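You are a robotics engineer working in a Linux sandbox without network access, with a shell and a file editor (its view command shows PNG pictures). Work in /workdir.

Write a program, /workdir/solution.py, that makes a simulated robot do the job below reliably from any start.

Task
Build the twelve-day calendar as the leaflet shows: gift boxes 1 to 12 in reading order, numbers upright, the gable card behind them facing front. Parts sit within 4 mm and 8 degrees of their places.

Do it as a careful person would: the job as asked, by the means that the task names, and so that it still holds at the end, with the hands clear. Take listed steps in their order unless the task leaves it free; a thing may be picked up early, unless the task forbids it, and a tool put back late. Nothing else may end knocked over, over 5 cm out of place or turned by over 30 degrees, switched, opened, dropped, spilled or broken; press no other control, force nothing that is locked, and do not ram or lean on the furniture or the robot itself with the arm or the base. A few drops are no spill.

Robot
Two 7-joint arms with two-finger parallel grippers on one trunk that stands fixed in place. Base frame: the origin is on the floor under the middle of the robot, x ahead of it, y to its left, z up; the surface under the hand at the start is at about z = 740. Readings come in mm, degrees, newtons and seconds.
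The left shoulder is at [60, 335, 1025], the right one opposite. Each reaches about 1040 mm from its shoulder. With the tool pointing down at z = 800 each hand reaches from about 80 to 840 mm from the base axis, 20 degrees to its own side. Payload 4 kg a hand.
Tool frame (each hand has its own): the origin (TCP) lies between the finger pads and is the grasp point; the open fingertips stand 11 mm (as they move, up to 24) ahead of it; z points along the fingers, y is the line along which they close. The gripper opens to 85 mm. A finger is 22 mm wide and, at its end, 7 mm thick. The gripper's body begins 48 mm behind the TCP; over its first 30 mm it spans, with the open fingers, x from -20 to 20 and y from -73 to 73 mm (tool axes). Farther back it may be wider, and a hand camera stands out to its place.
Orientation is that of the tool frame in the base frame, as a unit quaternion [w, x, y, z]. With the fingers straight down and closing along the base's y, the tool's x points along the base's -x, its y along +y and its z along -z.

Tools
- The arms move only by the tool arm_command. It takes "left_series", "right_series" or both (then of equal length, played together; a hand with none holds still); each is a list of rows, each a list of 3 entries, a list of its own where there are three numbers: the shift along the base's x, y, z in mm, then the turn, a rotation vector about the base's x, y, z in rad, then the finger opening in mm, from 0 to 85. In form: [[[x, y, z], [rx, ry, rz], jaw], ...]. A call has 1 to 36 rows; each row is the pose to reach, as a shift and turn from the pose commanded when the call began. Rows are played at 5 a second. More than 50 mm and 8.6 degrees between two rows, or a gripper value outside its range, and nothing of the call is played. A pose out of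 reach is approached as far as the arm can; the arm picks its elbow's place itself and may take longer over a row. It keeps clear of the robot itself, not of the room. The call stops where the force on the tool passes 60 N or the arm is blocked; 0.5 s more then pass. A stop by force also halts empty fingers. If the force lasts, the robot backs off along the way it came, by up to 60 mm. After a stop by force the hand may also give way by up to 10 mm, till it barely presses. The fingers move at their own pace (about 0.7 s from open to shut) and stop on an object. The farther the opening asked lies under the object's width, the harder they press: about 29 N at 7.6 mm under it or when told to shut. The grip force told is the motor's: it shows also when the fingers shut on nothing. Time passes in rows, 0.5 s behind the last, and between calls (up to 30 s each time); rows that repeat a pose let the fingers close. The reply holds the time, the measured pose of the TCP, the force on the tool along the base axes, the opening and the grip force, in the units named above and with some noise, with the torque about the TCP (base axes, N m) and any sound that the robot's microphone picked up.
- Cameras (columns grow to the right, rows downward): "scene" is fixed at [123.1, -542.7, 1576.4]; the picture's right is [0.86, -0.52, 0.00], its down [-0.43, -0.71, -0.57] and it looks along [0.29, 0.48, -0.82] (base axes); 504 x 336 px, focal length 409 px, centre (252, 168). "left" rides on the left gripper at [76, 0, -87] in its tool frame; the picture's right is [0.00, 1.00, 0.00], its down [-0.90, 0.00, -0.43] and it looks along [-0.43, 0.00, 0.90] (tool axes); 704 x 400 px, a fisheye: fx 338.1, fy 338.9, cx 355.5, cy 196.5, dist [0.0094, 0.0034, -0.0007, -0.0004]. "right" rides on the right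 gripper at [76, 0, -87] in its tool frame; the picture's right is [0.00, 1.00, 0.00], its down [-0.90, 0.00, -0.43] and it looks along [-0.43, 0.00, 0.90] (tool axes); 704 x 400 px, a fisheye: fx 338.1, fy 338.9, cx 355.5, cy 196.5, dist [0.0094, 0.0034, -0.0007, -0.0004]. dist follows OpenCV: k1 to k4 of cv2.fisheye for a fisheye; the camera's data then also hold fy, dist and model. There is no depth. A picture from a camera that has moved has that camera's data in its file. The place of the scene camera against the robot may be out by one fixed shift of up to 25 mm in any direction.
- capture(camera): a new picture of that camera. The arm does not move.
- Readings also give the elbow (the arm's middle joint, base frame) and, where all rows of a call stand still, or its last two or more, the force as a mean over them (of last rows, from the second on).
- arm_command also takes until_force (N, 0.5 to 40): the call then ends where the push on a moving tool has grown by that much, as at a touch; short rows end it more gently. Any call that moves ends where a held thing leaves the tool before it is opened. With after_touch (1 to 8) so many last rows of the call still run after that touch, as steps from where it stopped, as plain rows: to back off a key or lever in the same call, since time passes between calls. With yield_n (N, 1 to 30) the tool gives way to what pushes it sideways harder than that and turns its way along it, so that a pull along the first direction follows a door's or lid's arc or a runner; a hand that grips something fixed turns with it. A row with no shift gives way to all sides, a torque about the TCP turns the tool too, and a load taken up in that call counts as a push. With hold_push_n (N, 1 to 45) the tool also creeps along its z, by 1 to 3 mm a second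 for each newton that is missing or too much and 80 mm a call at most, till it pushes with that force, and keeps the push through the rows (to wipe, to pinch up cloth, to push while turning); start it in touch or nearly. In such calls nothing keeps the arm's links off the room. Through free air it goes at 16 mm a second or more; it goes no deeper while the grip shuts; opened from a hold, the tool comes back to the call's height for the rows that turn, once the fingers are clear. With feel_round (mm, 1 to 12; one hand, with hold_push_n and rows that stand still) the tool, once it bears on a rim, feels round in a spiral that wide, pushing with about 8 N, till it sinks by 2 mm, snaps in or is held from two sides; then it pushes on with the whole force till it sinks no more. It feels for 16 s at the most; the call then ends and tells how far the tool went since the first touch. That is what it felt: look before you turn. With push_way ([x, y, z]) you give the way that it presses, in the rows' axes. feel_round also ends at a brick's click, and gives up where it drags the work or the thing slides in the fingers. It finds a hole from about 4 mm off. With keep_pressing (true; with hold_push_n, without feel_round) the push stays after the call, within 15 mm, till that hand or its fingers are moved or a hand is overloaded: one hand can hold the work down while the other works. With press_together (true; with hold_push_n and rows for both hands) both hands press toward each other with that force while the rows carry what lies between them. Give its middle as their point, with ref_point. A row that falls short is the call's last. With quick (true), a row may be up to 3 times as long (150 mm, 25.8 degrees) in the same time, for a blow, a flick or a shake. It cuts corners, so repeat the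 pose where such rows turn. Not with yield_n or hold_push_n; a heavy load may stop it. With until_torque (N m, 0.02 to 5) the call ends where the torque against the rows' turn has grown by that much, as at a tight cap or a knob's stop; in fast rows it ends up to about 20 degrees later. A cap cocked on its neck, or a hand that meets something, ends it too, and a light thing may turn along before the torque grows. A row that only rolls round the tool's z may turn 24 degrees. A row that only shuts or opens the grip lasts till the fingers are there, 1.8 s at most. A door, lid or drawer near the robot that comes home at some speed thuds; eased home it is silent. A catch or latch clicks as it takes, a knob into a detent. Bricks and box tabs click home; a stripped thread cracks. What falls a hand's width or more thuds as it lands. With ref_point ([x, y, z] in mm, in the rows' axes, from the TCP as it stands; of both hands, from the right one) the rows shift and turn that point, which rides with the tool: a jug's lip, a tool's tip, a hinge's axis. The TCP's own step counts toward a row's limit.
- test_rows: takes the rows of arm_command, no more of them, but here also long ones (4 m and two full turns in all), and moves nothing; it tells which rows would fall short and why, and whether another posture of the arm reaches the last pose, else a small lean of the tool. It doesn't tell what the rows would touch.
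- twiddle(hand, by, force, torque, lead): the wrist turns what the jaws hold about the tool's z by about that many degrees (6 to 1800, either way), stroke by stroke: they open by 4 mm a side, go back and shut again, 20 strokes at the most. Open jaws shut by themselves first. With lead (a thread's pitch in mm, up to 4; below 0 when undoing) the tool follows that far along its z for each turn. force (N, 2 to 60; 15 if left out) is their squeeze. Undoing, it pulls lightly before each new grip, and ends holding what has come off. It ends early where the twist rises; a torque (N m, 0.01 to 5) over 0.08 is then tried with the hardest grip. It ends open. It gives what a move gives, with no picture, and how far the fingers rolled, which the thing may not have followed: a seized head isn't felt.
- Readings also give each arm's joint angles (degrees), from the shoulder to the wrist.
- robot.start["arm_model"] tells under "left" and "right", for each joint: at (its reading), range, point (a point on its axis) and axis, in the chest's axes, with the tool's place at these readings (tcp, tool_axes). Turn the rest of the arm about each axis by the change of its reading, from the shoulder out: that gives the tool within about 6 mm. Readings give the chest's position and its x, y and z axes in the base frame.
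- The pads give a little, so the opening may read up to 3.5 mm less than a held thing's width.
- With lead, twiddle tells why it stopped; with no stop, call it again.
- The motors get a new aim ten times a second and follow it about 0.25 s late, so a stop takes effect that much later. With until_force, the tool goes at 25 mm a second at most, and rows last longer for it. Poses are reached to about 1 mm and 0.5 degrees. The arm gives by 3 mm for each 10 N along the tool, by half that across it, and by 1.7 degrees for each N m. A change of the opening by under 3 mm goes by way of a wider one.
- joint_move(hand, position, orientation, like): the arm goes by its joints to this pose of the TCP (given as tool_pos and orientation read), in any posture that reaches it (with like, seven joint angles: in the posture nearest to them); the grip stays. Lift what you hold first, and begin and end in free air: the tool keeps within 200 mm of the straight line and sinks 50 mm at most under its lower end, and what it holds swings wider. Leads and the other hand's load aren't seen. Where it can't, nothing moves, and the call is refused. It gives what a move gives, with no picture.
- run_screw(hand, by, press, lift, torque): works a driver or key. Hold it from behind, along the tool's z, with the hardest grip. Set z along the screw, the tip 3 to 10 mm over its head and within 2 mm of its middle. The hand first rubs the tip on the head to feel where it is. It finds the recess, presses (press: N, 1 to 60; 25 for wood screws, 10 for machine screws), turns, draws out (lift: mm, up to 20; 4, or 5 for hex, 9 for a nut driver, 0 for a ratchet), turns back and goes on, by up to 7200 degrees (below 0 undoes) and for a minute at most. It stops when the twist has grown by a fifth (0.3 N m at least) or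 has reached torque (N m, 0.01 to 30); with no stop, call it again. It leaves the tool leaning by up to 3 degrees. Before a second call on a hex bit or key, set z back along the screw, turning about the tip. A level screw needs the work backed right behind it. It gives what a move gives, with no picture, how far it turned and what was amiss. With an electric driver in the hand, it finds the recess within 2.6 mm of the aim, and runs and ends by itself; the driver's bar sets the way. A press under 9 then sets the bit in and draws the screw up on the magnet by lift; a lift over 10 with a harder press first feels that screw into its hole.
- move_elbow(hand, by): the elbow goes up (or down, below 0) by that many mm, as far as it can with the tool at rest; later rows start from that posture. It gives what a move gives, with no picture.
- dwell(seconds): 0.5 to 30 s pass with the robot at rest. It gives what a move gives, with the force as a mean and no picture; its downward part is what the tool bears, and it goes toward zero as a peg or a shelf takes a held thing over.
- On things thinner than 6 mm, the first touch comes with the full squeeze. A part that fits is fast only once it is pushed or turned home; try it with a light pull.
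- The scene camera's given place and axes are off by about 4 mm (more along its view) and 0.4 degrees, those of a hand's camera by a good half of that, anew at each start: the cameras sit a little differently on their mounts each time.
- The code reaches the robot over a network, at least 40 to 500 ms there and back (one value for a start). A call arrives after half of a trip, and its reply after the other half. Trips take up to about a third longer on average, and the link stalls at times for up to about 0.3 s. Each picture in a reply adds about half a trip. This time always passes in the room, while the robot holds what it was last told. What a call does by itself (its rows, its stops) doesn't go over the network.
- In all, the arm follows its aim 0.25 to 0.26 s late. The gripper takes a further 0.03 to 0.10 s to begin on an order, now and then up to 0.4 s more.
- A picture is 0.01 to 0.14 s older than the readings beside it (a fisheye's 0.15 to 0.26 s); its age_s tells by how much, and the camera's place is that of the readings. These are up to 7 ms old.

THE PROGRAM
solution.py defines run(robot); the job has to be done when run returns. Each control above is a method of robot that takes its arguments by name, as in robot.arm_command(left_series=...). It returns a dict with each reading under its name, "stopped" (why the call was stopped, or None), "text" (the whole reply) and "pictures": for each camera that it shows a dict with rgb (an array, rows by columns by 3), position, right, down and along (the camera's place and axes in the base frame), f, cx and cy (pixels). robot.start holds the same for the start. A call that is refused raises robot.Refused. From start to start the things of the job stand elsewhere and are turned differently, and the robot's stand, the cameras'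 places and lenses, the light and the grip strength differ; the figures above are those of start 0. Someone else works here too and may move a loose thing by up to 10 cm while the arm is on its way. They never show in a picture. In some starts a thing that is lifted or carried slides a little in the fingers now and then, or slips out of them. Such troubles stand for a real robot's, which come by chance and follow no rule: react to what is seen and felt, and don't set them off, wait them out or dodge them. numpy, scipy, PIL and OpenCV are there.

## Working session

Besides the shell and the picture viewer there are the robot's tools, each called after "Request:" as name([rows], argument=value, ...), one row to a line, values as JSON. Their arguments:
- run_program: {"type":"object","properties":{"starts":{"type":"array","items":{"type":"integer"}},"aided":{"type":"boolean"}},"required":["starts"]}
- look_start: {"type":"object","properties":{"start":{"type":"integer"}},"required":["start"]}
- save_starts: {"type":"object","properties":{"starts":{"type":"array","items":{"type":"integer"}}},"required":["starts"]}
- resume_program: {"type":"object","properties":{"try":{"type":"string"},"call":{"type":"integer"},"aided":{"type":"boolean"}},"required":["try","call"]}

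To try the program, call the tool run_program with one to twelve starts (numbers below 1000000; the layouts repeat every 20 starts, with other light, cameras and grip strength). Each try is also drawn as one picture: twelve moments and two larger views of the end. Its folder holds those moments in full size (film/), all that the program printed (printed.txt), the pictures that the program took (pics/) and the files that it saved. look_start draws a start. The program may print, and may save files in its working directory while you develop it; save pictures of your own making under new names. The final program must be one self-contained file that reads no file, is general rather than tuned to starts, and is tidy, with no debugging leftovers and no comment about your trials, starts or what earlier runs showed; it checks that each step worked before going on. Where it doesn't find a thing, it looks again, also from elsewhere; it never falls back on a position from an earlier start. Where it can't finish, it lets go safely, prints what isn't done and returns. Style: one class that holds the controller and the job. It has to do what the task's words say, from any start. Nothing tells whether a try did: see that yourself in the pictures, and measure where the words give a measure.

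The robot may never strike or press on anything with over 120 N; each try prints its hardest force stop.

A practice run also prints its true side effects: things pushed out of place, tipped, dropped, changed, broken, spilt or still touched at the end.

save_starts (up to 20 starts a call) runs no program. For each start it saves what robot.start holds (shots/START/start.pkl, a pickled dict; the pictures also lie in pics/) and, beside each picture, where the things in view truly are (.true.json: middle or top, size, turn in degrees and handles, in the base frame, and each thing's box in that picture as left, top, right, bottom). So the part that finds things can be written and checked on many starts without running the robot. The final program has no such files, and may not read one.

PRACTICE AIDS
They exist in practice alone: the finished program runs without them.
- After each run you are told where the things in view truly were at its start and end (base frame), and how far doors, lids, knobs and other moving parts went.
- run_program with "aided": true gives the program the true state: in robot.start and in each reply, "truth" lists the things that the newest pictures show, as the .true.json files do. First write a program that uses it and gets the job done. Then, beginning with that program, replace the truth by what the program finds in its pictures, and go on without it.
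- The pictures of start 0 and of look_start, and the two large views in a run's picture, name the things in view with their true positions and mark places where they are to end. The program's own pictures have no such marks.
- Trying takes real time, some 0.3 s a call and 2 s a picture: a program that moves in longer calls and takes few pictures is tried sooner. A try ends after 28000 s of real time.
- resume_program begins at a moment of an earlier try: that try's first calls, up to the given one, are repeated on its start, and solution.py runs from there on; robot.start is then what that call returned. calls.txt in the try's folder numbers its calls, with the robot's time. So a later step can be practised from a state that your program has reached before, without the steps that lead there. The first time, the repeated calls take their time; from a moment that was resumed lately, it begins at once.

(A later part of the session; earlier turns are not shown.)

```bash
cd /workdir; cat src/e_hunt.py src/f_rescue.py
```

```text
    # ------------------------------------------------------------------ finding fallen parts

    def woodwork(self):
        """The corners of the rack and of the parts known to stand in it or in the frame."""
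        bodies = [placed(self.rack, block(RACK_X, RACK_Y, 0, -RACK_BOARD))]
        for slot, kind in enumerate(RACK_ORDER):
            where = self.rack @ self.rack_place(slot)
            bodies.append(placed(where, block(15, 8, 14)))
            steps = CARD_TOP[:8, ::2] + (0, 6) if kind == 'card' else PLATE_OUTLINE[kind][2:]
            bodies += [placed(where, block(x, 2, z)) for x, z in steps if slot in self.racked]
        return bodies + [placed(self.frame @ self.divider_place(axis, line),
                                block(PLATE_OUTLINE[('short', 'long')[axis]][1][0], 2, DEPTH))
                         for axis, line in self.walls if 0 < line < 4 - axis]

    def relief(self):
        """A map of the heights of all known things, and of the leaflet that leans behind them."""
        mat = np.insert(self.work_area[:, 0].astype(float), 2, MAT_Z, axis=1)
        hollow = block(2 * PITCH - 1.5, 1.5 * PITCH - 1.5, FLOOR) + (0, GRID_Y, 0)
        bodies = [mat, placed(self.frame, FRAME.corners), placed(self.frame, hollow),
                  *self.woodwork(), *(placed(where, BOX_CORNERS) for where in self.boxes.values())]
        behind = MAP_CORNER[0] + MAP_STEP * np.arange(MAP_SIZE[1]) - mat[:, 0].max() - 70
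        heights = np.tile(np.float32(TABLE_Z + np.clip(2 * behind, 0, 300)), (MAP_SIZE[0], 1))
        for corners in bodies:
            cells = ((corners[:, :2] - MAP_CORNER) / MAP_STEP * 16).round().astype(np.int32)
            cv2.fillPoly(heights, [cv2.convexHull(cells)], corners[:, 2].max(), shift=4)
        return heights

    @staticmethod
    def clearance(heights, points):
        cells = ((points[..., :2] - MAP_CORNER) / MAP_STEP).round().astype(int)
        cells = cells.clip(0, np.array(MAP_SIZE[::-1]) - 1)
        return points[..., 2] - heights[cells[..., 1], cells[..., 0]]

    def paint(self, view, colour):
        """Layers of a view: log colours, likeness to a colour, novelty, and the free pixels."""
        logs = np.log(cv2.GaussianBlur(view.rgb, (0, 0), .8) + 4.)
        red, green, blue = np.moveaxis(logs, -1, 0)
        a, b = 2 * red - green - blue, np.sqrt(3) * (green - blue)
        tint, hue = np.hypot(a, b), np.degrees(np.arctan2(b, a))
        if colour == 'white':
            level = np.median(green[tint < np.percentile(tint, 25)])
            like = np.clip(2 - tint / .15, 0, 1) * np.clip(.7 + 2 * (green - level), .2, 1)
        else:
            least = {'yellow': .7, 'wood': .4}.get(colour, .15)
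            like = np.clip((tint - least) / .25, 0, 1)
            like *= np.exp(-(wrap(hue - HUE[colour]) / 25) ** 2)
        unknown = copy.deepcopy(view)
        for corners in self.woodwork() if colour == 'wood' else ():
            self.hide(unknown, corners, 2)
        return np.dstack([logs, like, unknown.free, view.free]).astype(np.float32)

    def look_up(self, view, layers, points):
        spots = (self.project(view, points) + .5).astype(int)
        spots = spots.clip(0, np.array(layers.shape[1::-1]) - 1)
        return layers[spots[..., 1], spots[..., 0]]

    def rate(self, painted, tops, part, gap, turns, centres):
        """For many poses of a part, how well its colour ends at the edges that would be seen."""
        probes = np.vstack([part.points + shift * part.outward for shift in (-min(gap, 3), gap)])
        total = weight = 0
        for view, layers in painted:
            eye = np.einsum('nji,nj->ni', turns, view.eye[:3, 3] - centres)
            facing = np.maximum(np.abs(eye) - part.half, 0) / np.linalg.norm(eye, axis=1)[:, None]
            sides = np.where(np.isin(range(3), part.axes), np.sign(eye), 1)
            points = probes @ (turns * sides[:, None]).transpose(0, 2, 1) + centres[:, None]
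            inner, outer = np.split(self.look_up(view, layers, points), 2, axis=1)
            like, novel, seen = np.moveaxis(inner[..., 3:], -1, 0)
            step = inner[..., :3] - outer[..., :3]
            if part.colour == 'white':
                contrast = np.clip(step.max(-1) / .15, 0, 1)
            else:
                contrast = np.clip(np.abs(step).max(-1) / .3, 0, 1) * (1 - .5 * outer[..., 3])
            exposed = np.clip(1 + self.clearance(tops, points[:, :len(part.axes)]) / 15, .1, 1)
            counts = facing[:, part.axes] * seen * outer[..., 5] * exposed * (.2 + .8 * novel)
            total = total + (counts * like * contrast * (.5 + .5 * novel)).mean(1)
            weight = weight + counts.mean(1)
        return total / (weight + .12 * len(painted) ** .5)

    def hunt(self, views, heights, part, near, radius, count=30000):
        """The pose of the middle of a part, however it lies, and its score (at most 1).

        Poses are drawn where the views show its colour, and the best are bred in narrowing steps.
        """
        dice = np.random.default_rng(0)
        painted = [(view, self.paint(view, part.colour)) for view in views]
        tops = cv2.dilate(heights, np.ones((9, 9), np.uint8))
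        span = np.arange(-radius, radius + 1, 5.)
        cloud = grid(near[0] + span, near[1] + span, MAT_Z + np.arange(part.half.min() - 4, 85, 5.))
        cloud = cloud[self.clearance(heights, cloud) > -5]
        odds = 0
        for view, layers in painted:
            blurred = cv2.GaussianBlur(layers[..., 3:], (0, 0), max(part.half.min() / 2, 2))
            like, novel, seen = self.look_up(view, blurred, cloud).T
            odds = odds + np.log(.03 + np.where(seen > .7, like * (.2 + .8 * novel), .25))
        odds = np.exp(odds * 4 / min(len(views), 4))
        angles = dice.uniform(-180, 180, (count, 3))
        thin = part.half.min() < 5
        if thin:
            angles[:, 1] = dice.normal(0, 10, count)
            angles[::2, 2] = 0
        else:
            angles[::2, 1:] = 0
        turns = Rotation.from_euler('ZYX', angles, degrees=True).as_matrix()
        within = thin * part.half * dice.uniform(-.8, .8, (count, 3))
        centres = dice.choice(cloud, count, p=odds / odds.sum())
        centres -= np.einsum('nij,nj->ni', turns, within)
        levers = 1.4 * np.maximum(np.roll(part.half, 1), np.roll(part.half, 2))
        brood = 1
        for keep, spread in zip((300, 150, 80, 40, 20, 8, 4, 1), (7, 5, 4, 3, 2, 1.5, 1, 0)):
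            scores = self.rate(painted, tops, part, 2.5 + spread / 2, turns, centres)
            sunk = part.half.min() - self.clearance(heights, centres)
            scores *= np.clip(1 + (8 - sunk) / 10, 0, 1)
            best = scores.reshape(-1, brood).argmax(1) + np.arange(0, len(scores), brood)
            best = best[np.argsort(-scores[best])[:keep]]
            brood = min(9000 // keep, 300)
            size = spread * dice.uniform(.3, 1, (keep * brood, 1))
            size[::brood] = 0
            centres = np.repeat(centres[best], brood, 0) + size * dice.normal(size=(len(size), 3))
            wobble = Rotation.from_rotvec(size / levers * dice.normal(size=centres.shape))
            turns = np.repeat(turns[best], brood, 0) @ wobble.as_matrix()
        where = pose(*centres[0])
        where[:3, :3] = turns[0]
        return where, scores[best[0]]

    def locate(self, figures, heights, near, name):
        """Looks for a fallen part near a point, then all over; gives its middle and close views."""
        def best(views, point, radius):
            return max((self.hunt(views, heights, part, point, radius) for part in figures),
                       key=lambda find: find[1])

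        views = self.circle(near, 300, heights)
        for radius in (200, 450, 450):
            where, _ = best(views, near, radius)
            close = self.circle(where[:3, 3], 215, heights)
            where, score = best(close, where[:3, 3], 45)
            if score > .45:
                return where, close
            views += close + (list(self.sweep(near)) if radius < 450 else [])
        raise RuntimeError(f'{name} is not to be found')

    def locate_plate(self, kind, heights):
        """The pose of a fallen part, with its notched edge or its red face told from the other."""
        def notched(where):
            xs, z = NOTCHES[kind]
            lines = placed(where, [grid(np.arange(x - 6, x + 6.1), (0,), (z,)) for x in xs])
            return sum((np.ptp(np.log(colours + 4).mean(2), axis=1) * seen.all(1)).sum()
                       for colours, seen in (self.colours(view, lines) for view in views))

        def red_in_front(where):
            patch = placed(where, grid(range(-60, 61, 10), (0,), (-35, -20)))
            return sum((self.likeness(self.colours(view, patch)[0], 'red').mean() - .5)
                       * -np.sign(offset(where, view.eye)[1]) for view in views)

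        name = 'the ' + NAMES[kind]
        middle, views = self.locate(PLATE_FIGURES[kind], heights, self.last_held, name)
        down = pose(z=-PLATE_OUTLINE[kind][-1][1] / 2)
        if kind == 'card':
            return max((middle, middle @ pose(yaw=180)), key=red_in_front) @ down
        where, _ = self.fit_outline(views, middle @ down, [PLATE[kind]], FALLEN, (6, 3))
        middle = where @ np.linalg.inv(down)
        return max((middle, middle @ pose(roll=180)), key=notched) @ down

    def label_side(self, views, middle, number):
        """A fallen box's middle with z out of its label, which lies below if no view shows it."""
        best = (.4, min((middle @ turn for turn in CUBE_TURNS), key=lambda where: where[2, 2]))
        for view, turn in product(views, CUBE_TURNS):
            lid = middle @ turn @ pose(z=BOX_HEIGHT / 2)
            toward = offset(lid, view.eye)[:3]
            if toward[2] > .3 * np.linalg.norm(toward):
                lid, _ = self.fit_outline([view], lid, [LABEL[number]],
                                          (2, 2, FIXED, 2, FIXED, FIXED), (5, 2))
                match, shades = self.read_lid(view, lid, number)
                if match > best[0] and self.colour_match(shades, number) > .3:
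                    best = (match, middle @ turn)
        return best[1]

    # ------------------------------------------------------------------ recovering fallen parts

    def best_plan(self, plans, source, name):
        """The cheapest plan for a grip, with a dislike of places where the fingers have missed."""
        def cost(plan):
            at = (source @ plan.grip)[:3, 3]
            return plan.cost + 60 * sum(np.linalg.norm(at - miss) < 15 for miss in self.misses)

        best = min(plans, key=cost, default=None)
        if best is None:
            raise RuntimeError(f'{name} lies where the fingers cannot grip it')
        return best

    def upright_plans(self, hand, slot, source, place, heights):
        """Plans to pinch a part that has stayed on its lower edge."""
        kind = RACK_ORDER[slot]
        pinches = self.plate_options(hand, slot, source, place, PINCH_ALONG[kind],
                                     PINCH_DEPTH[kind])
        for (cost, grip, turned), opening in product(pinches, (20, 12)):
            at = source @ grip
            if (tilt(source) < 55 and abs(self.twist(hand, at)) < WRIST_TURN
                    and self.hand_room(heights, at, opening) > 0):
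                yield SimpleNamespace(cost=cost + tilt(at) / 2 - opening, hand=hand, grip=grip,
                                      width=3, opening=opening, turned=turned, meeting=None)

    def crosswise_grips(self, hand, kind, source, face, skew, heights):
        """Grips across a lying part, skewed against its face, as (cost, grip, width, opening)."""
        outline = np.transpose([(0, PLATE_OUTLINE[kind][-1][1]), PLATE_OUTLINE[kind][2]])
        for share, lean, play in product(np.linspace(-1, 1, 11), (0, 15, -15), (14, 9)):
            x = share * (outline[0, 1] - 10)
            span = np.interp(abs(x) - 11, *outline)
            width, drop = span * np.cos(np.radians(skew)), span * abs(np.sin(np.radians(skew))) / 2
            grip = (pose(x, 0, span / 2) @ face @ pose(pitch=lean, roll=skew)
                    @ pose(z=self.tip(width) - 5.5 - drop))
            at = source @ grip
            cost = self.strain(hand, at, 30) + tilt(at) / 2 + abs(lean) + 2 * abs(skew) - play
            if cost < np.inf and tilt(at) < 50 and width + play <= 85:
                shortfall = max(2 - self.hand_room(heights, at, width + play), 0)
                if shortfall < 13:
                    yield cost + 8 * shortfall, grip, width, width + play

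    def flat_plans(self, hand, slot, source, place, heights):
        """Plans to grip a lying part across its width and pass it on, which stands it up."""
        kind, taker = RACK_ORDER[slot], OTHER[hand]
        face = min((pose(yaw=yaw, roll=90 * SIDE[hand]) for yaw in (0, 180)),
                   key=lambda face: tilt(source @ face))
        middle = pose(z=PLATE_OUTLINE[kind][2][1] / 2)
        fingers = grid((0,), (0,), (-20, 70))
        for skew in (0, 12, -12, 26, -26):
            meeting = MEETING[hand] @ np.linalg.inv(middle @ face @ pose(roll=skew / 2))
            pinches = [option for option in self.plate_options(taker, slot, meeting, place,
                                                               PINCH_ALONG[kind], PINCH_DEPTH[kind])
                       if abs(self.twist(taker, meeting @ option[1])) < 90]
            for cost, grip, width, opening in self.crosswise_grips(hand, kind, source, face, skew,
                                                                   heights):
                for more, pinch, turned in pinches:
                    gaps = (placed(pinch, fingers) - placed(grip, fingers))[:, 0]
                    if gaps.min() > 50 or gaps.max() < -50:
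                        yield SimpleNamespace(cost=cost + more + 30, hand=hand, grip=grip,
                                              width=width, opening=opening, turned=turned,
                                              meeting=meeting, pinch=pinch)
                        break

    def recover_plate(self, slot, place):
        """Finds a fallen part and gets it upright into a hand; gives its place as turned."""
        kind, heights = RACK_ORDER[slot], self.relief()
        source = self.locate_plate(kind, heights)
        self.last_held = source[:3, 3]
        plans = [plan for hand, planner in product(HANDS, (self.upright_plans, self.flat_plans))
                 for plan in planner(hand, slot, source, place, heights)]
        plan = self.best_plan(plans, source, 'the ' + NAMES[kind])
        self.take(plan.hand, source, plan.grip, plan.width, plan.opening, PLATE[kind].corners)
        if self.load and plan.meeting is not None and self.hand_over(plan.meeting, plan.pinch, 3):
            self.load.home = self.rack @ self.rack_place(slot) @ plan.pinch
        return plan.turned

    def cube_grip(self, side, lean=0):
        """A grip on a box, in the axes of its middle, from the side that a turn points out of."""
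        return side @ pose(0, 0, CUBE - BOX_GRIP, 0, lean) @ pose(z=self.tip(BOX))

    def fallen_box_plans(self, middle, heights):
        """Plans to lift a fallen box; with a roll, it is passed on to bring its label upward."""
        sides = [side for side in CUBE_TURNS if tilt(middle @ side) < 55]
        for hand, side, lean, opening in product(HANDS, sides, (0, 14, -14, 28, -28), (60, 53)):
            grip = self.cube_grip(side, lean)
            at = middle @ grip
            cost = self.strain(hand, at, 30) + tilt(at) / 2 + abs(lean) - 2 * opening
            if cost == np.inf or self.hand_room(heights, at, opening) < 0:
                continue
            facing = {roll: round(SIDE[hand] * (pose(yaw=roll) @ side.T)[1, 2])
                      for roll in (0, 90, -90)}
            roll = max(facing, key=facing.get)
            if side[2, 2] > .5:
                roll = None
            elif lean == 0 and (facing[roll] > 0 or side[2, 2] < -.5):
                cost += 50 - 30 * facing[roll]
            else:
                cost, roll = cost + 90, None
            yield SimpleNamespace(cost=cost, hand=hand, grip=grip, side=side, opening=opening,
                                  roll=roll)

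    def lift_box(self, number, middle, heights):
        """Takes a fallen box into a hand, if it can; gives the side from which it is then held."""
        plan = self.best_plan(self.fallen_box_plans(middle, heights), middle, f'box {number}')
        self.last_held = middle[:3, 3]
        self.take(plan.hand, middle, plan.grip, CUBE_WIDTH, plan.opening,
                  block(CUBE, CUBE, CUBE, -CUBE))
        if not self.load or plan.roll is None:
            return plan.side
        meeting = MEETING[plan.hand] @ pose(yaw=plan.roll) @ plan.side.T
        side = np.linalg.inv(meeting) @ MEETING[OTHER[plan.hand]] @ pose(yaw=0 if plan.roll else 90)
        self.hand_over(meeting, self.cube_grip(side), CUBE_WIDTH)
        return side

    def stand_box(self, number, side, heights):
        """Puts a held box down on a free spot with one side up; gives the pose of its middle."""
        hand, grip = self.load.hand, np.linalg.inv(self.load.held)
        rests = [spot @ pose(z=-BOX_HEIGHT / 2) @ side.T for spot in self.free_spots(number)]
        goal, obstacles = self.frame @ self.cell(number), self.obstacles(number)

        def cost(rest):
            room = np.linalg.norm(obstacles[:, :2] - rest[:2, 3], axis=1).min()
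            return (self.strain(hand, rest @ grip, BOX_HOVER) + apart(rest, goal) / 20
                    - min(room, 60) + max(-SIDE[hand] * rest[1, 3], 0) / 10)

        for rest in sorted(rests, key=cost):
            if cost(rest) < np.inf and self.hand_room(heights, rest @ grip, 60) > 0:
                self.load.home = rest @ grip
                self.put_down()
                return rest
        raise RuntimeError(f'there is no free spot for box {number}')

    def recover_box(self, number, near):
        """Finds a fallen box and stands it on the mat, label up, unless it fell into its place."""
        for _ in range(6):
            heights = self.relief()
            middle, views = self.locate([BOX_FIGURE[number]], heights, near, f'box {number}')
            if any(self.count_seated(view, number) for view in views):
                return
            middle = self.label_side(views, middle, number)
            in_frame = self.over(self.frame, middle[:3, 3], FRAME_X, FRAME_Y)
            if in_frame or middle[2, 3] > MAT_Z + CUBE + 5 or tilt(middle) > 6:
                side = self.lift_box(number, middle, heights)
                if not self.load:
                    near = self.last_held
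                    continue
                middle = self.stand_box(number, side, heights)
            near = middle[:3, 3]
            if tilt(middle) <= 6:
                self.boxes[number] = pose(*near[:2], MAT_Z + BOX_HEIGHT, coords(middle)[3])
                return
        raise RuntimeError(f'box {number} could not be stood up')
```

```bash
cd /workdir; cat src/*.py > solution.py; python3 -c "import solution; print('ok')"; wc solution.py; ls runs/022_start35 runs/022_start35/film; cat mk.sh; cat dev/x_plates.py dev/x_boxes.py; cat dev/drop.py
```

```text
ok
 1840 11244 95008 solution.py
runs/022_start35:
calls.txt
film
film.png
log.pkl
out.txt
p004.png
p006.png
p010.png
p012.png
p015.png
p017.png
p021.png
p023.png
p026.png
p028.png
p030.png
p038.png
p048.png
p056.png
p066.png
p074.png
p084.png
p092.png
p102.png
p104.png
p106.png
p108.png
p110.png
p112.png
p114.png
p116.png
p124.png
p136.png
p139.png
p145.png
p152.png
p155.png
p158.png
p169.png
p171.png
p173.png
p175.png
p177.png
p179.png
p183.png
p185.png
p187.png
p189.png
p193.png
p195.png
p197.png
p199.png
p203.png
p205.png
p207.png
p209.png
p235.png
p241.png
p248.png
p253.png
p259.png
p266.png
p269.png
p272.png
p281.png
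p283.png
p285.png
p289.png
p293.png
p297.png
p301.png
p303.png
p307.png
p309.png
p313.png
p315.png
p317.png
p319.png
p325.png
p327.png
p329.png
p331.png
p361.png
p367.png
p374.png
p377.png
p383.png
p390.png
p393.png
p399.png
p406.png
p411.png
p420.png
p422.png
p424.png
p430.png
p437.png
p440.png
p446.png
p453.png
p456.png
p467.png
p469.png
p471.png
p473.png
p477.png
p479.png
p483.png
p485.png
p489.png
p491.png
p495.png
p497.png
p499.png
p501.png
p505.png
p507.png
p509.png
p511.png
p528.png
p531.png
p537.png
p544.png
p547.png
p549.png
p555.png
p562.png
p565.png
p568.png
p577.png
p579.png
p581.png
p583.png
p587.png
p589.png
p593.png
p595.png
p599.png
p601.png
p605.png
p607.png
p609.png
p611.png
p617.png
p619.png
p621.png
p623.png
p651.png
p657.png
p664.png
p667.png
p673.png
p680.png
p685.png
p693.png
p702.png
pics
printed.txt
solution.py

runs/022_start35/film:
00_0s.png
01_45s.png
02_101s.png
03_150s.png
04_222s.png
05_312s.png
06_489s.png
07_679s.png
08_838s.png
09_983s.png
10_1209s.png
11_1390s.png
#!/bin/bash
cd /workdir; cat src/*.py dev/harness.py > solution.py; python3 -m py_compile solution.py
_DROP = ['s0', 's1', 's2', 's3', 's4', 's5']
def _build(self):
    try:
        self.survey()
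        for a in ((3, 1, 2), (4, 1, 1), (2, 0, 1), (1, 0, 2), (0, 0, 3)): self.set_divider(*a)
        print('dividers done')
    except (RuntimeError, self.robot.Refused) as e: self.note('Error', e); print('Error', e)
    self.put_down(); self.use(None)
Calendar.build = _build
_DROP = [2, 4, 7, 9, 11]

# ---------------------------------------------------------------- DEV: forced drops
_dropped = set(); _rng = None
def _force_drop(self, what, hand, target, z, opening):
    global _rng
    if _rng is None: _rng = np.random.default_rng(int(abs(self.frame[:2, 3]).sum() * 1000) % 2 ** 31)
    self.move(hand, self.within_reach(hand, self.at_height(self.aim[hand], z)), rest=0)
    robot = self.robot; outer = self
    class R:
        def arm_command(s, **k):
            rows = k[hand + '_series']; n = len(rows)
            at = int(_rng.integers(0, max(n - 1, 1)))
            rows = (rows + [rows[-1]] * 4)[:at + 5]
            rows = [[r[0], r[1], opening if at <= i else r[2]] for i, r in enumerate(rows)]
            outer.note('FORCED DROP', what, 'row', at, 'of', n)
            rep = robot.arm_command(**{hand + '_series': rows}); rep['stopped'] = 'forced'
            return rep
    self.robot = R()
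    self.move(hand, self.within_reach(hand, self.at_height(target, z)))
    self.robot = robot; self.load = None; self.last_held = self.hand_pose(hand)[:3, 3]
    self.move(hand, self.within_reach(hand, pose(z=15) @ self.aim[hand]))
    _dropped.add(what); _G.fresh = what
_aim_box = Calendar.aim_box
def _aim_box_dropping(self, number, hand, held, *a, **k):
    if number not in _dropped and number in _DROP and (not a or a[0] is None):
        target = self.frame @ self.cell(number) @ pose(z=BOX_HOVER) @ np.linalg.inv(held)
        return _force_drop(self, number, hand, target, self.carry_height(hand, target, held), 55.)
    return _aim_box(self, number, hand, held, *a, **k)
Calendar.aim_box = _aim_box_dropping
_set_plate = Calendar.set_plate
def _set_plate_noting(self, slot, place):
    _G.slot = slot
    return _set_plate(self, slot, place)
Calendar.set_plate = _set_plate_noting
_aim_plate = Calendar.aim_plate
def _aim_plate_dropping(self, hand, kind, held, place):
    what = 's%d' % _G.slot
    if what not in _dropped and what in _DROP:
        target = self.frame @ place @ pose(z=DEPTH + 20) @ np.linalg.inv(held)
        height = MAT_Z + (70 if kind == 'card' else 130) - placed(held, PLATE[kind].corners)[:, 2].min()
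        return _force_drop(self, what, hand, target, height, 12.)
    return _aim_plate(self, hand, kind, held, place)
Calendar.aim_plate = _aim_plate_dropping
```

View /workdir/start0/pics/000_scene.png

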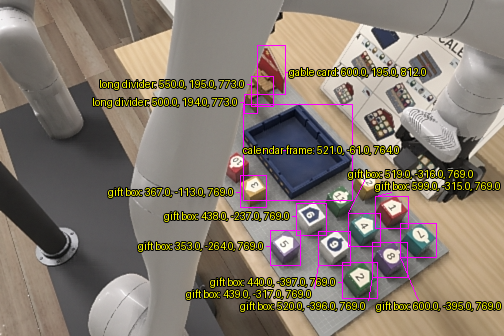

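```bash
cd /workdir; mkdir -p dev/src_v7; cp src/*.py dev/src_v7/; cmp <(cat src/*.py) solution.py && echo clean
```

```text
clean
```

Request:
run_program(starts=[112,113,114,115,116,117,118,119,120,121,122,123])

```text
start 112: the program ran to its end; ended at 638 s after 343 calls; force stops 0; side effects: none; picture: runs/023_start112/film.png
truly, at the start (base frame, mm): calendar frame middle [581.0, 73.0, 764.0], turned -92.0 degrees; long divider middle [573.0, 328.0, 773.0], turned -92.0 degrees; long divider middle [623.0, 327.0, 773.0], turned -92.0 degrees; short divider middle [423.0, 333.0, 773.0], turned -92.0 degrees; short divider middle [473.0, 331.0, 773.0], turned -92.0 degrees; short divider middle [523.0, 330.0, 773.0], turned -92.0 degrees; gable card middle [672.0, 326.0, 812.0], turned -92.0 degrees; gift box middle [648.0, -184.0, 769.0], turned -97.0 degrees; gift box middle [473.0, -251.0, 769.0], turned 11.0 degrees; gift box middle [406.0, -9.0, 769.0], turned -11.0 degrees; gift box middle [568.0, -182.0, 769.0], turned -93.0 degrees; gift box middle [405.0, -122.0, 769.0], turned -88.0 degrees; gift box middle [471.0, -82.0, 769.0], turned -178.0 degrees; gift box middle [646.0, -264.0, 769.0], turned -179.0 degrees; gift box middle [566.0, -262.0, 769.0], turned -95.0 degrees; gift box middle [488.0, -180.0, 769.0], turned -90.0 degrees
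truly, at the end (base frame, mm): calendar frame middle [581.0, 74.0, 764.0], turned -91.0 degrees; long divider middle [600.0, 74.0, 767.0], turned -91.0 degrees; long divider middle [551.0, 75.0, 767.0], turned -91.0 degrees; short divider middle [574.0, 25.0, 767.0], turned 179.0 degrees; short divider middle [575.0, 74.0, 767.0], turned 179.0 degrees; short divider middle [576.0, 123.0, 767.0], turned 179.0 degrees; gable card middle [658.0, 74.0, 806.0], turned -91.0 degrees; gift box middle [625.0, 146.0, 775.0], turned -91.0 degrees; gift box middle [625.0, 99.0, 775.0], turned -91.0 degrees; gift box middle [624.0, 50.0, 775.0], turned -91.0 degrees; gift box middle [624.0, 0.0, 775.0], turned -91.0 degrees; gift box middle [576.0, 149.0, 775.0], turned -91.0 degrees; gift box middle [575.0, 98.0, 775.0], turned -92.0 degrees; gift box middle [575.0, 49.0, 775.0], turned -92.0 degrees; gift box middle [574.0, 0.0, 775.0], turned -91.0 degrees; gift box middle [527.0, 148.0, 775.0], turned -91.0 degrees
The calendar is built.

start 113: the program ran to its end; ended at 601 s after 338 calls; force stops 0; side effects: none; picture: runs/023_start113/film.png
truly, at the start (base frame, mm): calendar frame middle [480.0, 28.0, 764.0], turned -92.0 degrees; long divider middle [471.0, 284.0, 773.0], turned -92.0 degrees; long divider middle [521.0, 282.0, 773.0], turned -92.0 degrees; short divider middle [321.0, 288.0, 773.0], turned -92.0 degrees; short divider middle [371.0, 286.0, 773.0], turned -92.0 degrees; short divider middle [421.0, 285.0, 773.0], turned -92.0 degrees; gable card middle [571.0, 281.0, 812.0], turned -92.0 degrees; gift box middle [537.0, -243.0, 769.0], turned 10.0 degrees; gift box middle [385.0, -304.0, 769.0], turned -92.0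 degrees; gift box middle [290.0, -98.0, 769.0], turned -68.0 degrees; gift box middle [467.0, -227.0, 769.0], turned -93.0 degrees; gift box middle [304.0, -167.0, 769.0], turned -88.0 degrees; gift box middle [389.0, -144.0, 769.0], turned -94.0 degrees; gift box middle [545.0, -309.0, 769.0], turned -179.0 degrees; gift box middle [465.0, -307.0, 769.0], turned -95.0 degrees; gift box middle [367.0, -236.0, 769.0], turned -71.0 degrees
truly, at the end (base frame, mm): calendar frame middle [477.0, 27.0, 764.0], turned -91.0 degrees; long divider middle [495.0, 27.0, 767.0], turned -91.0 degrees; long divider middle [446.0, 28.0, 767.0], turned -91.0 degrees; short divider middle [470.0, -22.0, 767.0], turned 179.0 degrees; short divider middle [471.0, 28.0, 767.0], turned 179.0 degrees; short divider middle [471.0, 76.0, 767.0], turned 179.0 degrees; gable card middle [554.0, 25.0, 806.0], turned -91.0 degrees; gift box middle [521.0, 100.0, 775.0], turned -91.0 degrees; gift box middle [519.0, 51.0, 775.0], turned -91.0 degrees; gift box middle [519.0, 1.0, 775.0], turned -91.0 degrees; gift box middle [517.0, -47.0, 775.0], turned -91.0 degrees; gift box middle [473.0, 102.0, 775.0], turned -91.0 degrees; gift box middle [471.0, 53.0, 775.0], turned -91.0 degrees; gift box middle [471.0, 3.0, 775.0], turned -91.0 degrees; gift box middle [469.0, -47.0, 775.0], turned -91.0 degrees; gift box middle [423.0, 102.0, 775.0], turned -91.0 degrees
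The calendar is built.

start 114: the program ran to its end; ended at 650 s after 356 calls; force stops 0; side effects: none; picture: runs/023_start114/film.png
truly, at the start (base frame, mm): calendar frame middle [536.0, 38.0, 764.0], turned -99.0 degrees; long divider middle [525.0, 271.0, 773.0], turned -91.0 degrees; long divider middle [575.0, 271.0, 773.0], turned -91.0 degrees; short divider middle [375.0, 273.0, 773.0], turned -91.0 degrees; short divider middle [425.0, 272.0, 773.0], turned -91.0 degrees; short divider middle [475.0, 272.0, 773.0], turned -91.0 degrees; gable card middle [625.0, 270.0, 812.0], turned -91.0 degrees; gift box middle [596.0, -238.0, 769.0], turned 5.0 degrees; gift box middle [448.0, -318.0, 769.0], turned -91.0 degrees; gift box middle [360.0, -71.0, 769.0], turned 34.0 degrees; gift box middle [529.0, -239.0, 769.0], turned -92.0 degrees; gift box middle [351.0, -173.0, 769.0], turned -72.0 degrees; gift box middle [450.0, -158.0, 769.0], turned -93.0 degrees; gift box middle [608.0, -320.0, 769.0], turned -178.0 degrees; gift box middle [528.0, -319.0, 769.0], turned -94.0 degrees; gift box middle [449.0, -238.0, 769.0], turned -89.0 degrees
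truly, at the end (base frame, mm): calendar frame middle [538.0, 39.0, 764.0], turned -98.0 degrees; long divider middle [557.0, 36.0, 767.0], turned -98.0 degrees; long divider middle [508.0, 43.0, 767.0], turned -98.0 degrees; short divider middle [526.0, -9.0, 767.0], turned 172.0 degrees; short divider middle [533.0, 40.0, 767.0], turned 172.0 degrees; short divider middle [540.0, 89.0, 767.0], turned 172.0 degrees; gable card middle [615.0, 28.0, 806.0], turned -98.0 degrees; gift box middle [592.0, 107.0, 775.0], turned -99.0 degrees; gift box middle [586.0, 58.0, 775.0], turned -99.0 degrees; gift box middle [579.0, 9.0, 775.0], turned -98.0 degrees; gift box middle [570.0, -41.0, 775.0], turned -98.0 degrees; gift box middle [544.0, 113.0, 775.0], turned -98.0 degrees; gift box middle [537.0, 63.0, 775.0], turned -98.0 degrees; gift box middle [530.0, 16.0, 775.0], turned -98.0 degrees; gift box middle [522.0, -33.0, 775.0], turned -99.0 degrees; gift box middle [495.0, 120.0, 775.0], turned -98.0 degrees
The calendar is built.

start 115: the program ran to its end; ended at 657 s after 351 calls; force stops 0; side effects: none; picture: runs/023_start115/film.png
truly, at the start (base frame, mm): calendar frame middle [559.0, 123.0, 764.0], turned -2.0 degrees; long divider middle [501.0, 355.0, 773.0], turned -90.0 degrees; long divider middle [551.0, 355.0, 773.0], turned -90.0 degrees; short divider middle [351.0, 356.0, 773.0], turned -90.0 degrees; short divider middle [401.0, 356.0, 773.0], turned -90.0 degrees; short divider middle [451.0, 356.0, 773.0], turned -90.0 degrees; gable card middle [601.0, 355.0, 812.0], turned -90.0 degrees; gift box middle [590.0, -155.0, 769.0], turned -95.0 degrees; gift box middle [430.0, -234.0, 769.0], turned -90.0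 degrees; gift box middle [345.0, 41.0, 769.0], turned 5.0 degrees; gift box middle [510.0, -155.0, 769.0], turned -91.0 degrees; gift box middle [327.0, -84.0, 769.0], turned 46.0 degrees; gift box middle [436.0, -86.0, 769.0], turned 102.0 degrees; gift box middle [590.0, -235.0, 769.0], turned -177.0 degrees; gift box middle [516.0, -224.0, 769.0], turned -177.0 degrees; gift box middle [430.0, -154.0, 769.0], turned -88.0 degrees
truly, at the end (base frame, mm): calendar frame middle [562.0, 126.0, 764.0], turned -2.0 degrees; long divider middle [562.0, 144.0, 767.0], turned 178.0 degrees; long divider middle [561.0, 95.0, 767.0], turned 178.0 degrees; short divider middle [611.0, 118.0, 767.0], turned -92.0 degrees; short divider middle [561.0, 120.0, 767.0], turned -92.0 degrees; short divider middle [512.0, 121.0, 767.0], turned -91.0 degrees; gable card middle [564.0, 203.0, 806.0], turned -1.0 degrees; gift box middle [490.0, 171.0, 775.0], turned -2.0 degrees; gift box middle [538.0, 170.0, 775.0], turned -2.0 degrees; gift box middle [587.0, 169.0, 775.0], turned -1.0 degrees; gift box middle [637.0, 167.0, 775.0], turned -1.0 degrees; gift box middle [489.0, 121.0, 775.0], turned -2.0 degrees; gift box middle [537.0, 120.0, 775.0], turned -2.0 degrees; gift box middle [587.0, 119.0, 775.0], turned -1.0 degrees; gift box middle [636.0, 117.0, 775.0], turned -1.0 degrees; gift box middle [487.0, 72.0, 775.0], turned -1.0 degrees
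The calendar is built.

start 116: the program ran to its end; ended at 882 s after 362 calls; force stops 0; side effects: none; picture: runs/023_start116/film.png
truly, at the start (base frame, mm): calendar frame middle [631.0, 7.0, 764.0], turned 80.0 degrees; long divider middle [607.0, 251.0, 773.0], turned -91.0 degrees; long divider middle [657.0, 250.0, 773.0], turned -91.0 degrees; short divider middle [457.0, 253.0, 773.0], turned -91.0 degrees; short divider middle [507.0, 253.0, 773.0], turned -91.0 degrees; short divider middle [557.0, 252.0, 773.0], turned -91.0 degrees; gable card middle [707.0, 250.0, 812.0], turned -91.0 degrees; gift box middle [689.0, -260.0, 769.0], turned -96.0 degrees; gift box middle [528.0, -338.0, 769.0], turned -91.0 degrees; gift box middle [440.0, -45.0, 769.0], turned 49.0 degrees; gift box middle [602.0, -253.0, 769.0], turned 83.0 degrees; gift box middle [445.0, -201.0, 769.0], turned -87.0 degrees; gift box middle [521.0, -161.0, 769.0], turned -69.0 degrees; gift box middle [688.0, -340.0, 769.0], turned -178.0 degrees; gift box middle [607.0, -352.0, 769.0], turned 179.0 degrees; gift box middle [529.0, -258.0, 769.0], turned -89.0 degrees
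truly, at the end (base frame, mm): calendar frame middle [631.0, 7.0, 764.0], turned 80.0 degrees; long divider middle [612.0, 10.0, 767.0], turned -100.0 degrees; long divider middle [661.0, 1.0, 767.0], turned -100.0 degrees; short divider middle [645.0, 54.0, 767.0], turned 170.0 degrees; short divider middle [637.0, 6.0, 767.0], turned 170.0 degrees; short divider middle [628.0, -43.0, 767.0], turned 170.0 degrees; gable card middle [555.0, 21.0, 806.0], turned 80.0 degrees; gift box middle [575.0, -58.0, 775.0], turned 80.0 degrees; gift box middle [583.0, -9.0, 775.0], turned 80.0 degrees; gift box middle [593.0, 37.0, 775.0], turned 80.0 degrees; gift box middle [601.0, 87.0, 775.0], turned 80.0 degrees; gift box middle [622.0, -67.0, 775.0], turned 80.0 degrees; gift box middle [632.0, -19.0, 775.0], turned 79.0 degrees; gift box middle [641.0, 31.0, 775.0], turned 80.0 degrees; gift box middle [649.0, 78.0, 775.0], turned 83.0 degrees; gift box middle [671.0, -75.0, 775.0], turned 81.0 degrees
The calendar is built.

start 117: the program ran to its end; ended at 676 s after 341 calls; force stops 0; side effects: none; picture: runs/023_start117/film.png
truly, at the start (base frame, mm): calendar frame middle [527.0, 160.0, 764.0], turned 165.0 degrees; long divider middle [500.0, 394.0, 773.0], turned -89.0 degrees; long divider middle [550.0, 395.0, 773.0], turned -89.0 degrees; short divider middle [350.0, 390.0, 773.0], turned -89.0 degrees; short divider middle [400.0, 391.0, 773.0], turned -89.0 degrees; short divider middle [450.0, 393.0, 773.0], turned -89.0 degrees; gable card middle [600.0, 396.0, 812.0], turned -89.0 degrees; gift box middle [601.0, -114.0, 769.0], turned -94.0 degrees; gift box middle [443.0, -198.0, 769.0], turned -89.0 degrees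; gift box middle [334.0, 14.0, 769.0], turned 118.0 degrees; gift box middle [505.0, -132.0, 769.0], turned 24.0 degrees; gift box middle [355.0, -65.0, 769.0], turned -85.0 degrees; gift box middle [440.0, -38.0, 769.0], turned -91.0 degrees; gift box middle [603.0, -194.0, 769.0], turned -176.0 degrees; gift box middle [523.0, -196.0, 769.0], turned -92.0 degrees; gift box middle [433.0, -136.0, 769.0], turned 75.0 degrees
truly, at the end (base frame, mm): calendar frame middle [532.0, 157.0, 764.0], turned 166.0 degrees; long divider middle [527.0, 140.0, 767.0], turned 166.0 degrees; long divider middle [539.0, 187.0, 767.0], turned 166.0 degrees; short divider middle [485.0, 175.0, 767.0], turned -104.0 degrees; short divider middle [533.0, 163.0, 767.0], turned -104.0 degrees; short divider middle [581.0, 152.0, 767.0], turned -104.0 degrees; gable card middle [514.0, 83.0, 806.0], turned 166.0 degrees; gift box middle [593.0, 98.0, 775.0], turned 166.0 degrees; gift box middle [545.0, 111.0, 775.0], turned 166.0 degrees; gift box middle [497.0, 122.0, 775.0], turned 166.0 degrees; gift box middle [450.0, 133.0, 775.0], turned 166.0 degrees; gift box middle [605.0, 145.0, 775.0], turned 166.0 degrees; gift box middle [557.0, 158.0, 775.0], turned 165.0 degrees; gift box middle [510.0, 169.0, 775.0], turned 167.0 degrees; gift box middle [461.0, 180.0, 775.0], turned 166.0 degrees; gift box middle [616.0, 193.0, 775.0], turned 166.0 degrees
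The calendar is built.

start 118: the program ran to its end; ended at 700 s after 352 calls; force stops 0; side effects: none; picture: runs/023_start118/film.png
truly, at the start (base frame, mm): calendar frame middle [536.0, 11.0, 764.0], turned -171.0 degrees; long divider middle [504.0, 234.0, 773.0], turned -89.0 degrees; long divider middle [553.0, 236.0, 773.0], turned -89.0 degrees; short divider middle [354.0, 231.0, 773.0], turned -89.0 degrees; short divider middle [404.0, 232.0, 773.0], turned -89.0 degrees; short divider middle [454.0, 233.0, 773.0], turned -89.0 degrees; gable card middle [603.0, 237.0, 812.0], turned -89.0 degrees; gift box middle [605.0, -273.0, 769.0], turned -94.0 degrees; gift box middle [447.0, -357.0, 769.0], turned -89.0 degrees; gift box middle [366.0, -155.0, 769.0], turned 89.0 degrees; gift box middle [535.0, -262.0, 769.0], turned -55.0 degrees; gift box middle [359.0, -224.0, 769.0], turned -85.0 degrees; gift box middle [444.0, -197.0, 769.0], turned -91.0 degrees; gift box middle [607.0, -353.0, 769.0], turned -176.0 degrees; gift box middle [527.0, -355.0, 769.0], turned -92.0 degrees; gift box middle [445.0, -277.0, 769.0], turned -87.0 degrees
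truly, at the end (base frame, mm): calendar frame middle [539.0, 11.0, 764.0], turned -171.0 degrees; long divider middle [542.0, -7.0, 767.0], turned -171.0 degrees; long divider middle [534.0, 41.0, 767.0], turned -171.0 degrees; short divider middle [490.0, 10.0, 767.0], turned -81.0 degrees; short divider middle [538.0, 17.0, 767.0], turned -81.0 degrees; short divider middle [586.0, 25.0, 767.0], turned -81.0 degrees; gable card middle [551.0, -65.0, 806.0], turned -171.0 degrees; gift box middle [618.0, -19.0, 775.0], turned -170.0 degrees; gift box middle [569.0, -28.0, 775.0], turned -171.0 degrees; gift box middle [522.0, -36.0, 775.0], turned -171.0 degrees; gift box middle [473.0, -44.0, 775.0], turned -170.0 degrees; gift box middle [610.0, 29.0, 775.0], turned -171.0 degrees; gift box middle [562.0, 20.0, 775.0], turned -170.0 degrees; gift box middle [513.0, 14.0, 775.0], turned -172.0 degrees; gift box middle [466.0, 5.0, 775.0], turned -171.0 degrees; gift box middle [603.0, 77.0, 775.0], turned -170.0 degrees
The calendar is built.

start 119: the program ran to its end; ended at 589 s after 338 calls; force stops 0; side effects: none; picture: runs/023_start119/film.png
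truly, at the start (base frame, mm): calendar frame middle [531.0, -20.0, 764.0], turned -90.0 degrees; long divider middle [517.0, 235.0, 773.0], turned -90.0 degrees; long divider middle [567.0, 235.0, 773.0], turned -90.0 degrees; short divider middle [367.0, 237.0, 773.0], turned -90.0 degrees; short divider middle [417.0, 236.0, 773.0], turned -90.0 degrees; short divider middle [467.0, 236.0, 773.0], turned -90.0 degrees; gable card middle [617.0, 235.0, 812.0], turned -90.0 degrees; gift box middle [602.0, -275.0, 769.0], turned -95.0 degrees; gift box middle [442.0, -354.0, 769.0], turned -90.0 degrees; gift box middle [348.0, -154.0, 769.0], turned 17.0 degrees; gift box middle [522.0, -275.0, 769.0], turned -91.0 degrees; gift box middle [358.0, -218.0, 769.0], turned -86.0 degrees; gift box middle [423.0, -185.0, 769.0], turned -22.0 degrees; gift box middle [584.0, -344.0, 769.0], turned -4.0 degrees; gift box middle [522.0, -355.0, 769.0], turned -93.0 degrees; gift box middle [442.0, -274.0, 769.0], turned -88.0 degrees
truly, at the end (base frame, mm): calendar frame middle [530.0, -21.0, 764.0], turned -90.0 degrees; long divider middle [548.0, -21.0, 767.0], turned -90.0 degrees; long divider middle [499.0, -21.0, 767.0], turned -90.0 degrees; short divider middle [524.0, -70.0, 767.0], turned -180.0 degrees; short divider middle [524.0, -21.0, 767.0], turned -180.0 degrees; short divider middle [523.0, 28.0, 767.0], turned -180.0 degrees; gable card middle [607.0, -21.0, 806.0], turned -90.0 degrees; gift box middle [572.0, 54.0, 775.0], turned -90.0 degrees; gift box middle [574.0, 4.0, 775.0], turned -90.0 degrees; gift box middle [573.0, -45.0, 775.0], turned -90.0 degrees; gift box middle [573.0, -94.0, 775.0], turned -90.0 degrees; gift box middle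 [523.0, 53.0, 775.0], turned -90.0 degrees; gift box middle [524.0, 3.0, 775.0], turned -89.0 degrees; gift box middle [524.0, -46.0, 775.0], turned -91.0 degrees; gift box middle [525.0, -95.0, 775.0], turned -90.0 degrees; gift box middle [475.0, 53.0, 775.0], turned -90.0 degrees
The calendar is built.

start 120: the program ran to its end; ended at 607 s after 336 calls; force stops 0; side effects: none; picture: runs/023_start120/film.png
truly, at the start (base frame, mm): calendar frame middle [521.0, -61.0, 764.0], turned -89.0 degrees; long divider middle [500.0, 194.0, 773.0], turned -89.0 degrees; long divider middle [550.0, 195.0, 773.0], turned -89.0 degrees; short divider middle [350.0, 191.0, 773.0], turned -89.0 degrees; short divider middle [400.0, 192.0, 773.0], turned -89.0 degrees; short divider middle [450.0, 193.0, 773.0], turned -89.0 degrees; gable card middle [600.0, 195.0, 812.0], turned -89.0 degrees; gift box middle [599.0, -315.0, 769.0], turned -94.0 degrees; gift box middle [440.0, -397.0, 769.0], turned -89.0 degrees; gift box middle [367.0, -113.0, 769.0], turned 91.0 degrees; gift box middle [519.0, -316.0, 769.0], turned -90.0 degrees; gift box middle [353.0, -264.0, 769.0], turned -85.0 degrees; gift box middle [438.0, -237.0, 769.0], turned -91.0 degrees; gift box middle [600.0, -395.0, 769.0], turned -176.0 degrees; gift box middle [520.0, -396.0, 769.0], turned -92.0 degrees; gift box middle [439.0, -317.0, 769.0], turned -87.0 degrees
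truly, at the end (base frame, mm): calendar frame middle [521.0, -61.0, 764.0], turned -89.0 degrees; long divider middle [539.0, -61.0, 767.0], turned -88.0 degrees; long divider middle [490.0, -62.0, 767.0], turned -89.0 degrees; short divider middle [516.0, -110.0, 767.0], turned 1.0 degrees; short divider middle [515.0, -61.0, 767.0], turned -178.0 degrees; short divider middle [513.0, -13.0, 767.0], turned -178.0 degrees; gable card middle [598.0, -58.0, 806.0], turned -88.0 degrees; gift box middle [561.0, 12.0, 775.0], turned -88.0 degrees; gift box middle [563.0, -35.0, 775.0], turned -88.0 degrees; gift box middle [565.0, -84.0, 775.0], turned -88.0 degrees; gift box middle [565.0, -133.0, 775.0], turned -89.0 degrees; gift box middle [514.0, 12.0, 775.0], turned -88.0 degrees; gift box middle [515.0, -36.0, 775.0], turned -88.0 degrees; gift box middle [514.0, -86.0, 775.0], turned -89.0 degrees; gift box middle [516.0, -134.0, 775.0], turned -89.0 degrees; gift box middle [464.0, 10.0, 775.0], turned -88.0 degrees
The calendar is built.

start 121: the program ran to its end; ended at 698 s after 397 calls; force stops 0; side effects: none; picture: runs/023_start121/film.png
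truly, at the start (base frame, mm): calendar frame middle [636.0, 125.0, 764.0], turned -89.0 degrees; long divider middle [615.0, 380.0, 773.0], turned -89.0 degrees; long divider middle [665.0, 381.0, 773.0], turned -89.0 degrees; short divider middle [465.0, 377.0, 773.0], turned -89.0 degrees; short divider middle [515.0, 378.0, 773.0], turned -89.0 degrees; short divider middle [565.0, 379.0, 773.0], turned -89.0 degrees; gable card middle [715.0, 382.0, 812.0], turned -89.0 degrees; gift box middle [727.0, -117.0, 769.0], turned 178.0 degrees; gift box middle [556.0, -211.0, 769.0], turned -89.0 degrees; gift box middle [466.0, 62.0, 769.0], turned 6.0 degrees; gift box middle [634.0, -130.0, 769.0], turned -90.0 degrees; gift box middle [485.0, -77.0, 769.0], turned 155.0 degrees; gift box middle [553.0, -51.0, 769.0], turned -91.0 degrees; gift box middle [716.0, -208.0, 769.0], turned -176.0 degrees; gift box middle [636.0, -210.0, 769.0], turned -92.0 degrees; gift box middle [554.0, -131.0, 769.0], turned -87.0 degrees
truly, at the end (base frame, mm): calendar frame middle [637.0, 125.0, 764.0], turned -89.0 degrees; long divider middle [655.0, 125.0, 767.0], turned -89.0 degrees; long divider middle [606.0, 124.0, 767.0], turned -89.0 degrees; short divider middle [631.0, 76.0, 767.0], turned -179.0 degrees; short divider middle [630.0, 125.0, 767.0], turned -179.0 degrees; short divider middle [630.0, 174.0, 767.0], turned -179.0 degrees; gable card middle [714.0, 126.0, 806.0], turned -89.0 degrees; gift box middle [680.0, 198.0, 775.0], turned -89.0 degrees; gift box middle [680.0, 149.0, 775.0], turned -90.0 degrees; gift box middle [681.0, 102.0, 775.0], turned -90.0 degrees; gift box middle [681.0, 52.0, 775.0], turned -89.0 degrees; gift box middle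 [630.0, 198.0, 775.0], turned -89.0 degrees; gift box middle [631.0, 149.0, 775.0], turned -92.0 degrees; gift box middle [630.0, 101.0, 775.0], turned -88.0 degrees; gift box middle [632.0, 51.0, 775.0], turned -91.0 degrees; gift box middle [582.0, 197.0, 775.0], turned -89.0 degrees
The calendar is built.

start 122: the program ran to its end; ended at 854 s after 429 calls; force stops 0; side effects: none; picture: runs/023_start122/film.png
truly, at the start (base frame, mm): calendar frame middle [623.0, 77.0, 764.0], turned -89.0 degrees; long divider middle [604.0, 331.0, 773.0], turned -89.0 degrees; long divider middle [654.0, 332.0, 773.0], turned -89.0 degrees; short divider middle [454.0, 330.0, 773.0], turned -89.0 degrees; short divider middle [504.0, 330.0, 773.0], turned -89.0 degrees; short divider middle [554.0, 331.0, 773.0], turned -89.0 degrees; gable card middle [704.0, 332.0, 812.0], turned -89.0 degrees; gift box middle [699.0, -178.0, 769.0], turned -94.0 degrees; gift box middle [541.0, -275.0, 769.0], turned -143.0 degrees; gift box middle [462.0, -6.0, 769.0], turned 62.0 degrees; gift box middle [619.0, -179.0, 769.0], turned -90.0 degrees; gift box middle [453.0, -125.0, 769.0], turned -85.0 degrees; gift box middle [538.0, -99.0, 769.0], turned -91.0 degrees; gift box middle [690.0, -256.0, 769.0], turned 24.0 degrees; gift box middle [620.0, -259.0, 769.0], turned -92.0 degrees; gift box middle [539.0, -179.0, 769.0], turned -87.0 degrees
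truly, at the end (base frame, mm): calendar frame middle [623.0, 80.0, 764.0], turned -89.0 degrees; long divider middle [641.0, 80.0, 767.0], turned -89.0 degrees; long divider middle [592.0, 80.0, 767.0], turned -89.0 degrees; short divider middle [617.0, 31.0, 767.0], turned -179.0 degrees; short divider middle [616.0, 80.0, 767.0], turned -179.0 degrees; short divider middle [616.0, 129.0, 767.0], turned -179.0 degrees; gable card middle [699.0, 80.0, 806.0], turned -89.0 degrees; gift box middle [663.0, 154.0, 775.0], turned -89.0 degrees; gift box middle [664.0, 106.0, 775.0], turned -89.0 degrees; gift box middle [666.0, 57.0, 775.0], turned -89.0 degrees; gift box middle [667.0, 6.0, 775.0], turned -89.0 degrees; gift box middle [615.0, 153.0, 775.0], turned -89.0 degrees; gift box middle [616.0, 104.0, 775.0], turned -87.0 degrees; gift box middle [616.0, 54.0, 775.0], turned -90.0 degrees; gift box middle [618.0, 6.0, 775.0], turned -89.0 degrees; gift box middle [567.0, 154.0, 775.0], turned -89.0 degrees
The calendar is built.

start 123: the program ran to its end; ended at 716 s after 342 calls; force stops 0; side effects: none; picture: runs/023_start123/film.png
truly, at the start (base frame, mm): calendar frame middle [561.0, -53.0, 764.0], turned 103.0 degrees; long divider middle [569.0, 189.0, 773.0], turned -93.0 degrees; long divider middle [619.0, 187.0, 773.0], turned -93.0 degrees; short divider middle [420.0, 196.0, 773.0], turned -93.0 degrees; short divider middle [470.0, 194.0, 773.0], turned -93.0 degrees; short divider middle [520.0, 191.0, 773.0], turned -93.0 degrees; gable card middle [669.0, 184.0, 812.0], turned -93.0 degrees; gift box middle [636.0, -325.0, 769.0], turned -98.0 degrees; gift box middle [472.0, -397.0, 769.0], turned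 -93.0 degrees; gift box middle [400.0, -119.0, 769.0], turned 2.0 degrees; gift box middle [571.0, -313.0, 769.0], turned 1.0 degrees; gift box middle [394.0, -258.0, 769.0], turned -89.0 degrees; gift box middle [480.0, -237.0, 769.0], turned -95.0 degrees; gift box middle [632.0, -405.0, 769.0], turned -180.0 degrees; gift box middle [557.0, -382.0, 769.0], turned 132.0 degrees; gift box middle [479.0, -298.0, 769.0], turned 70.0 degrees
truly, at the end (base frame, mm): calendar frame middle [563.0, -55.0, 764.0], turned 103.0 degrees; long divider middle [545.0, -59.0, 767.0], turned -77.0 degrees; long divider middle [592.0, -48.0, 767.0], turned -77.0 degrees; short divider middle [558.0, -6.0, 767.0], turned -167.0 degrees; short divider middle [569.0, -54.0, 767.0], turned -167.0 degrees; short divider middle [580.0, -101.0, 767.0], turned -167.0 degrees; gable card middle [488.0, -73.0, 806.0], turned 103.0 degrees; gift box middle [537.0, -136.0, 775.0], turned 103.0 degrees; gift box middle [528.0, -89.0, 775.0], turned 104.0 degrees; gift box middle [515.0, -41.0, 775.0], turned 103.0 degrees; gift box middle [505.0, 6.0, 775.0], turned 104.0 degrees; gift box middle [585.0, -125.0, 775.0], turned 102.0 degrees; gift box middle [572.0, -77.0, 775.0], turned 103.0 degrees; gift box middle [563.0, -30.0, 775.0], turned 103.0 degrees; gift box middle [552.0, 16.0, 775.0], turned 103.0 degrees; gift box middle [633.0, -115.0, 775.0], turned 103.0 degrees
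The calendar is built.
```

```bash
cd /workdir; for d in runs/023_*; do echo $d $(ls $d/pics | grep png | tail -3 | tr '\n' ' ') "|" $(cat $d/printed.txt | tr '\n' ' '); done; ls runs/023_start112; tail -12 runs/023_start112/calls.txt | cut -c1-220
```

```text
runs/023_start112 367_left.png 375_left.png 385_left.png | The calendar is built.
runs/023_start113 368_left.png 377_left.png 379_left.png | The calendar is built.
runs/023_start114 381_left.png 389_left.png 399_left.png | The calendar is built.
runs/023_start115 375_left.png 384_left.png 393_left.png | The calendar is built.
runs/023_start116 396_left.png 404_left.png 414_left.png | The calendar is built.
runs/023_start117 365_left.png 374_left.png 383_left.png | The calendar is built.
runs/023_start118 378_left.png 386_left.png 396_left.png | The calendar is built.
runs/023_start119 368_left.png 378_left.png 380_left.png | The calendar is built.
runs/023_start120 359_left.png 367_left.png 377_left.png | The calendar is built.
runs/023_start121 429_left.png 439_left.png 441_left.png | The calendar is built.
runs/023_start122 465_left.png 474_left.png 476_left.png | The calendar is built.
runs/023_start123 369_left.png 377_left.png 387_left.png | The calendar is built.
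calls.txt
film
film.png
pics
printed.txt
solution.py
332 616.9 s arm_command
333 619.4 s arm_command
334 621.5 s arm_command
335 622.7 s arm_command
336 624.8 s arm_command
337 627.9 s arm_command
338 628.9 s arm_command
339 631.0 s arm_command
340 631.1 s capture
341 632.2 s arm_command
342 635.4 s arm_command
343 637.8 s joint_move
```

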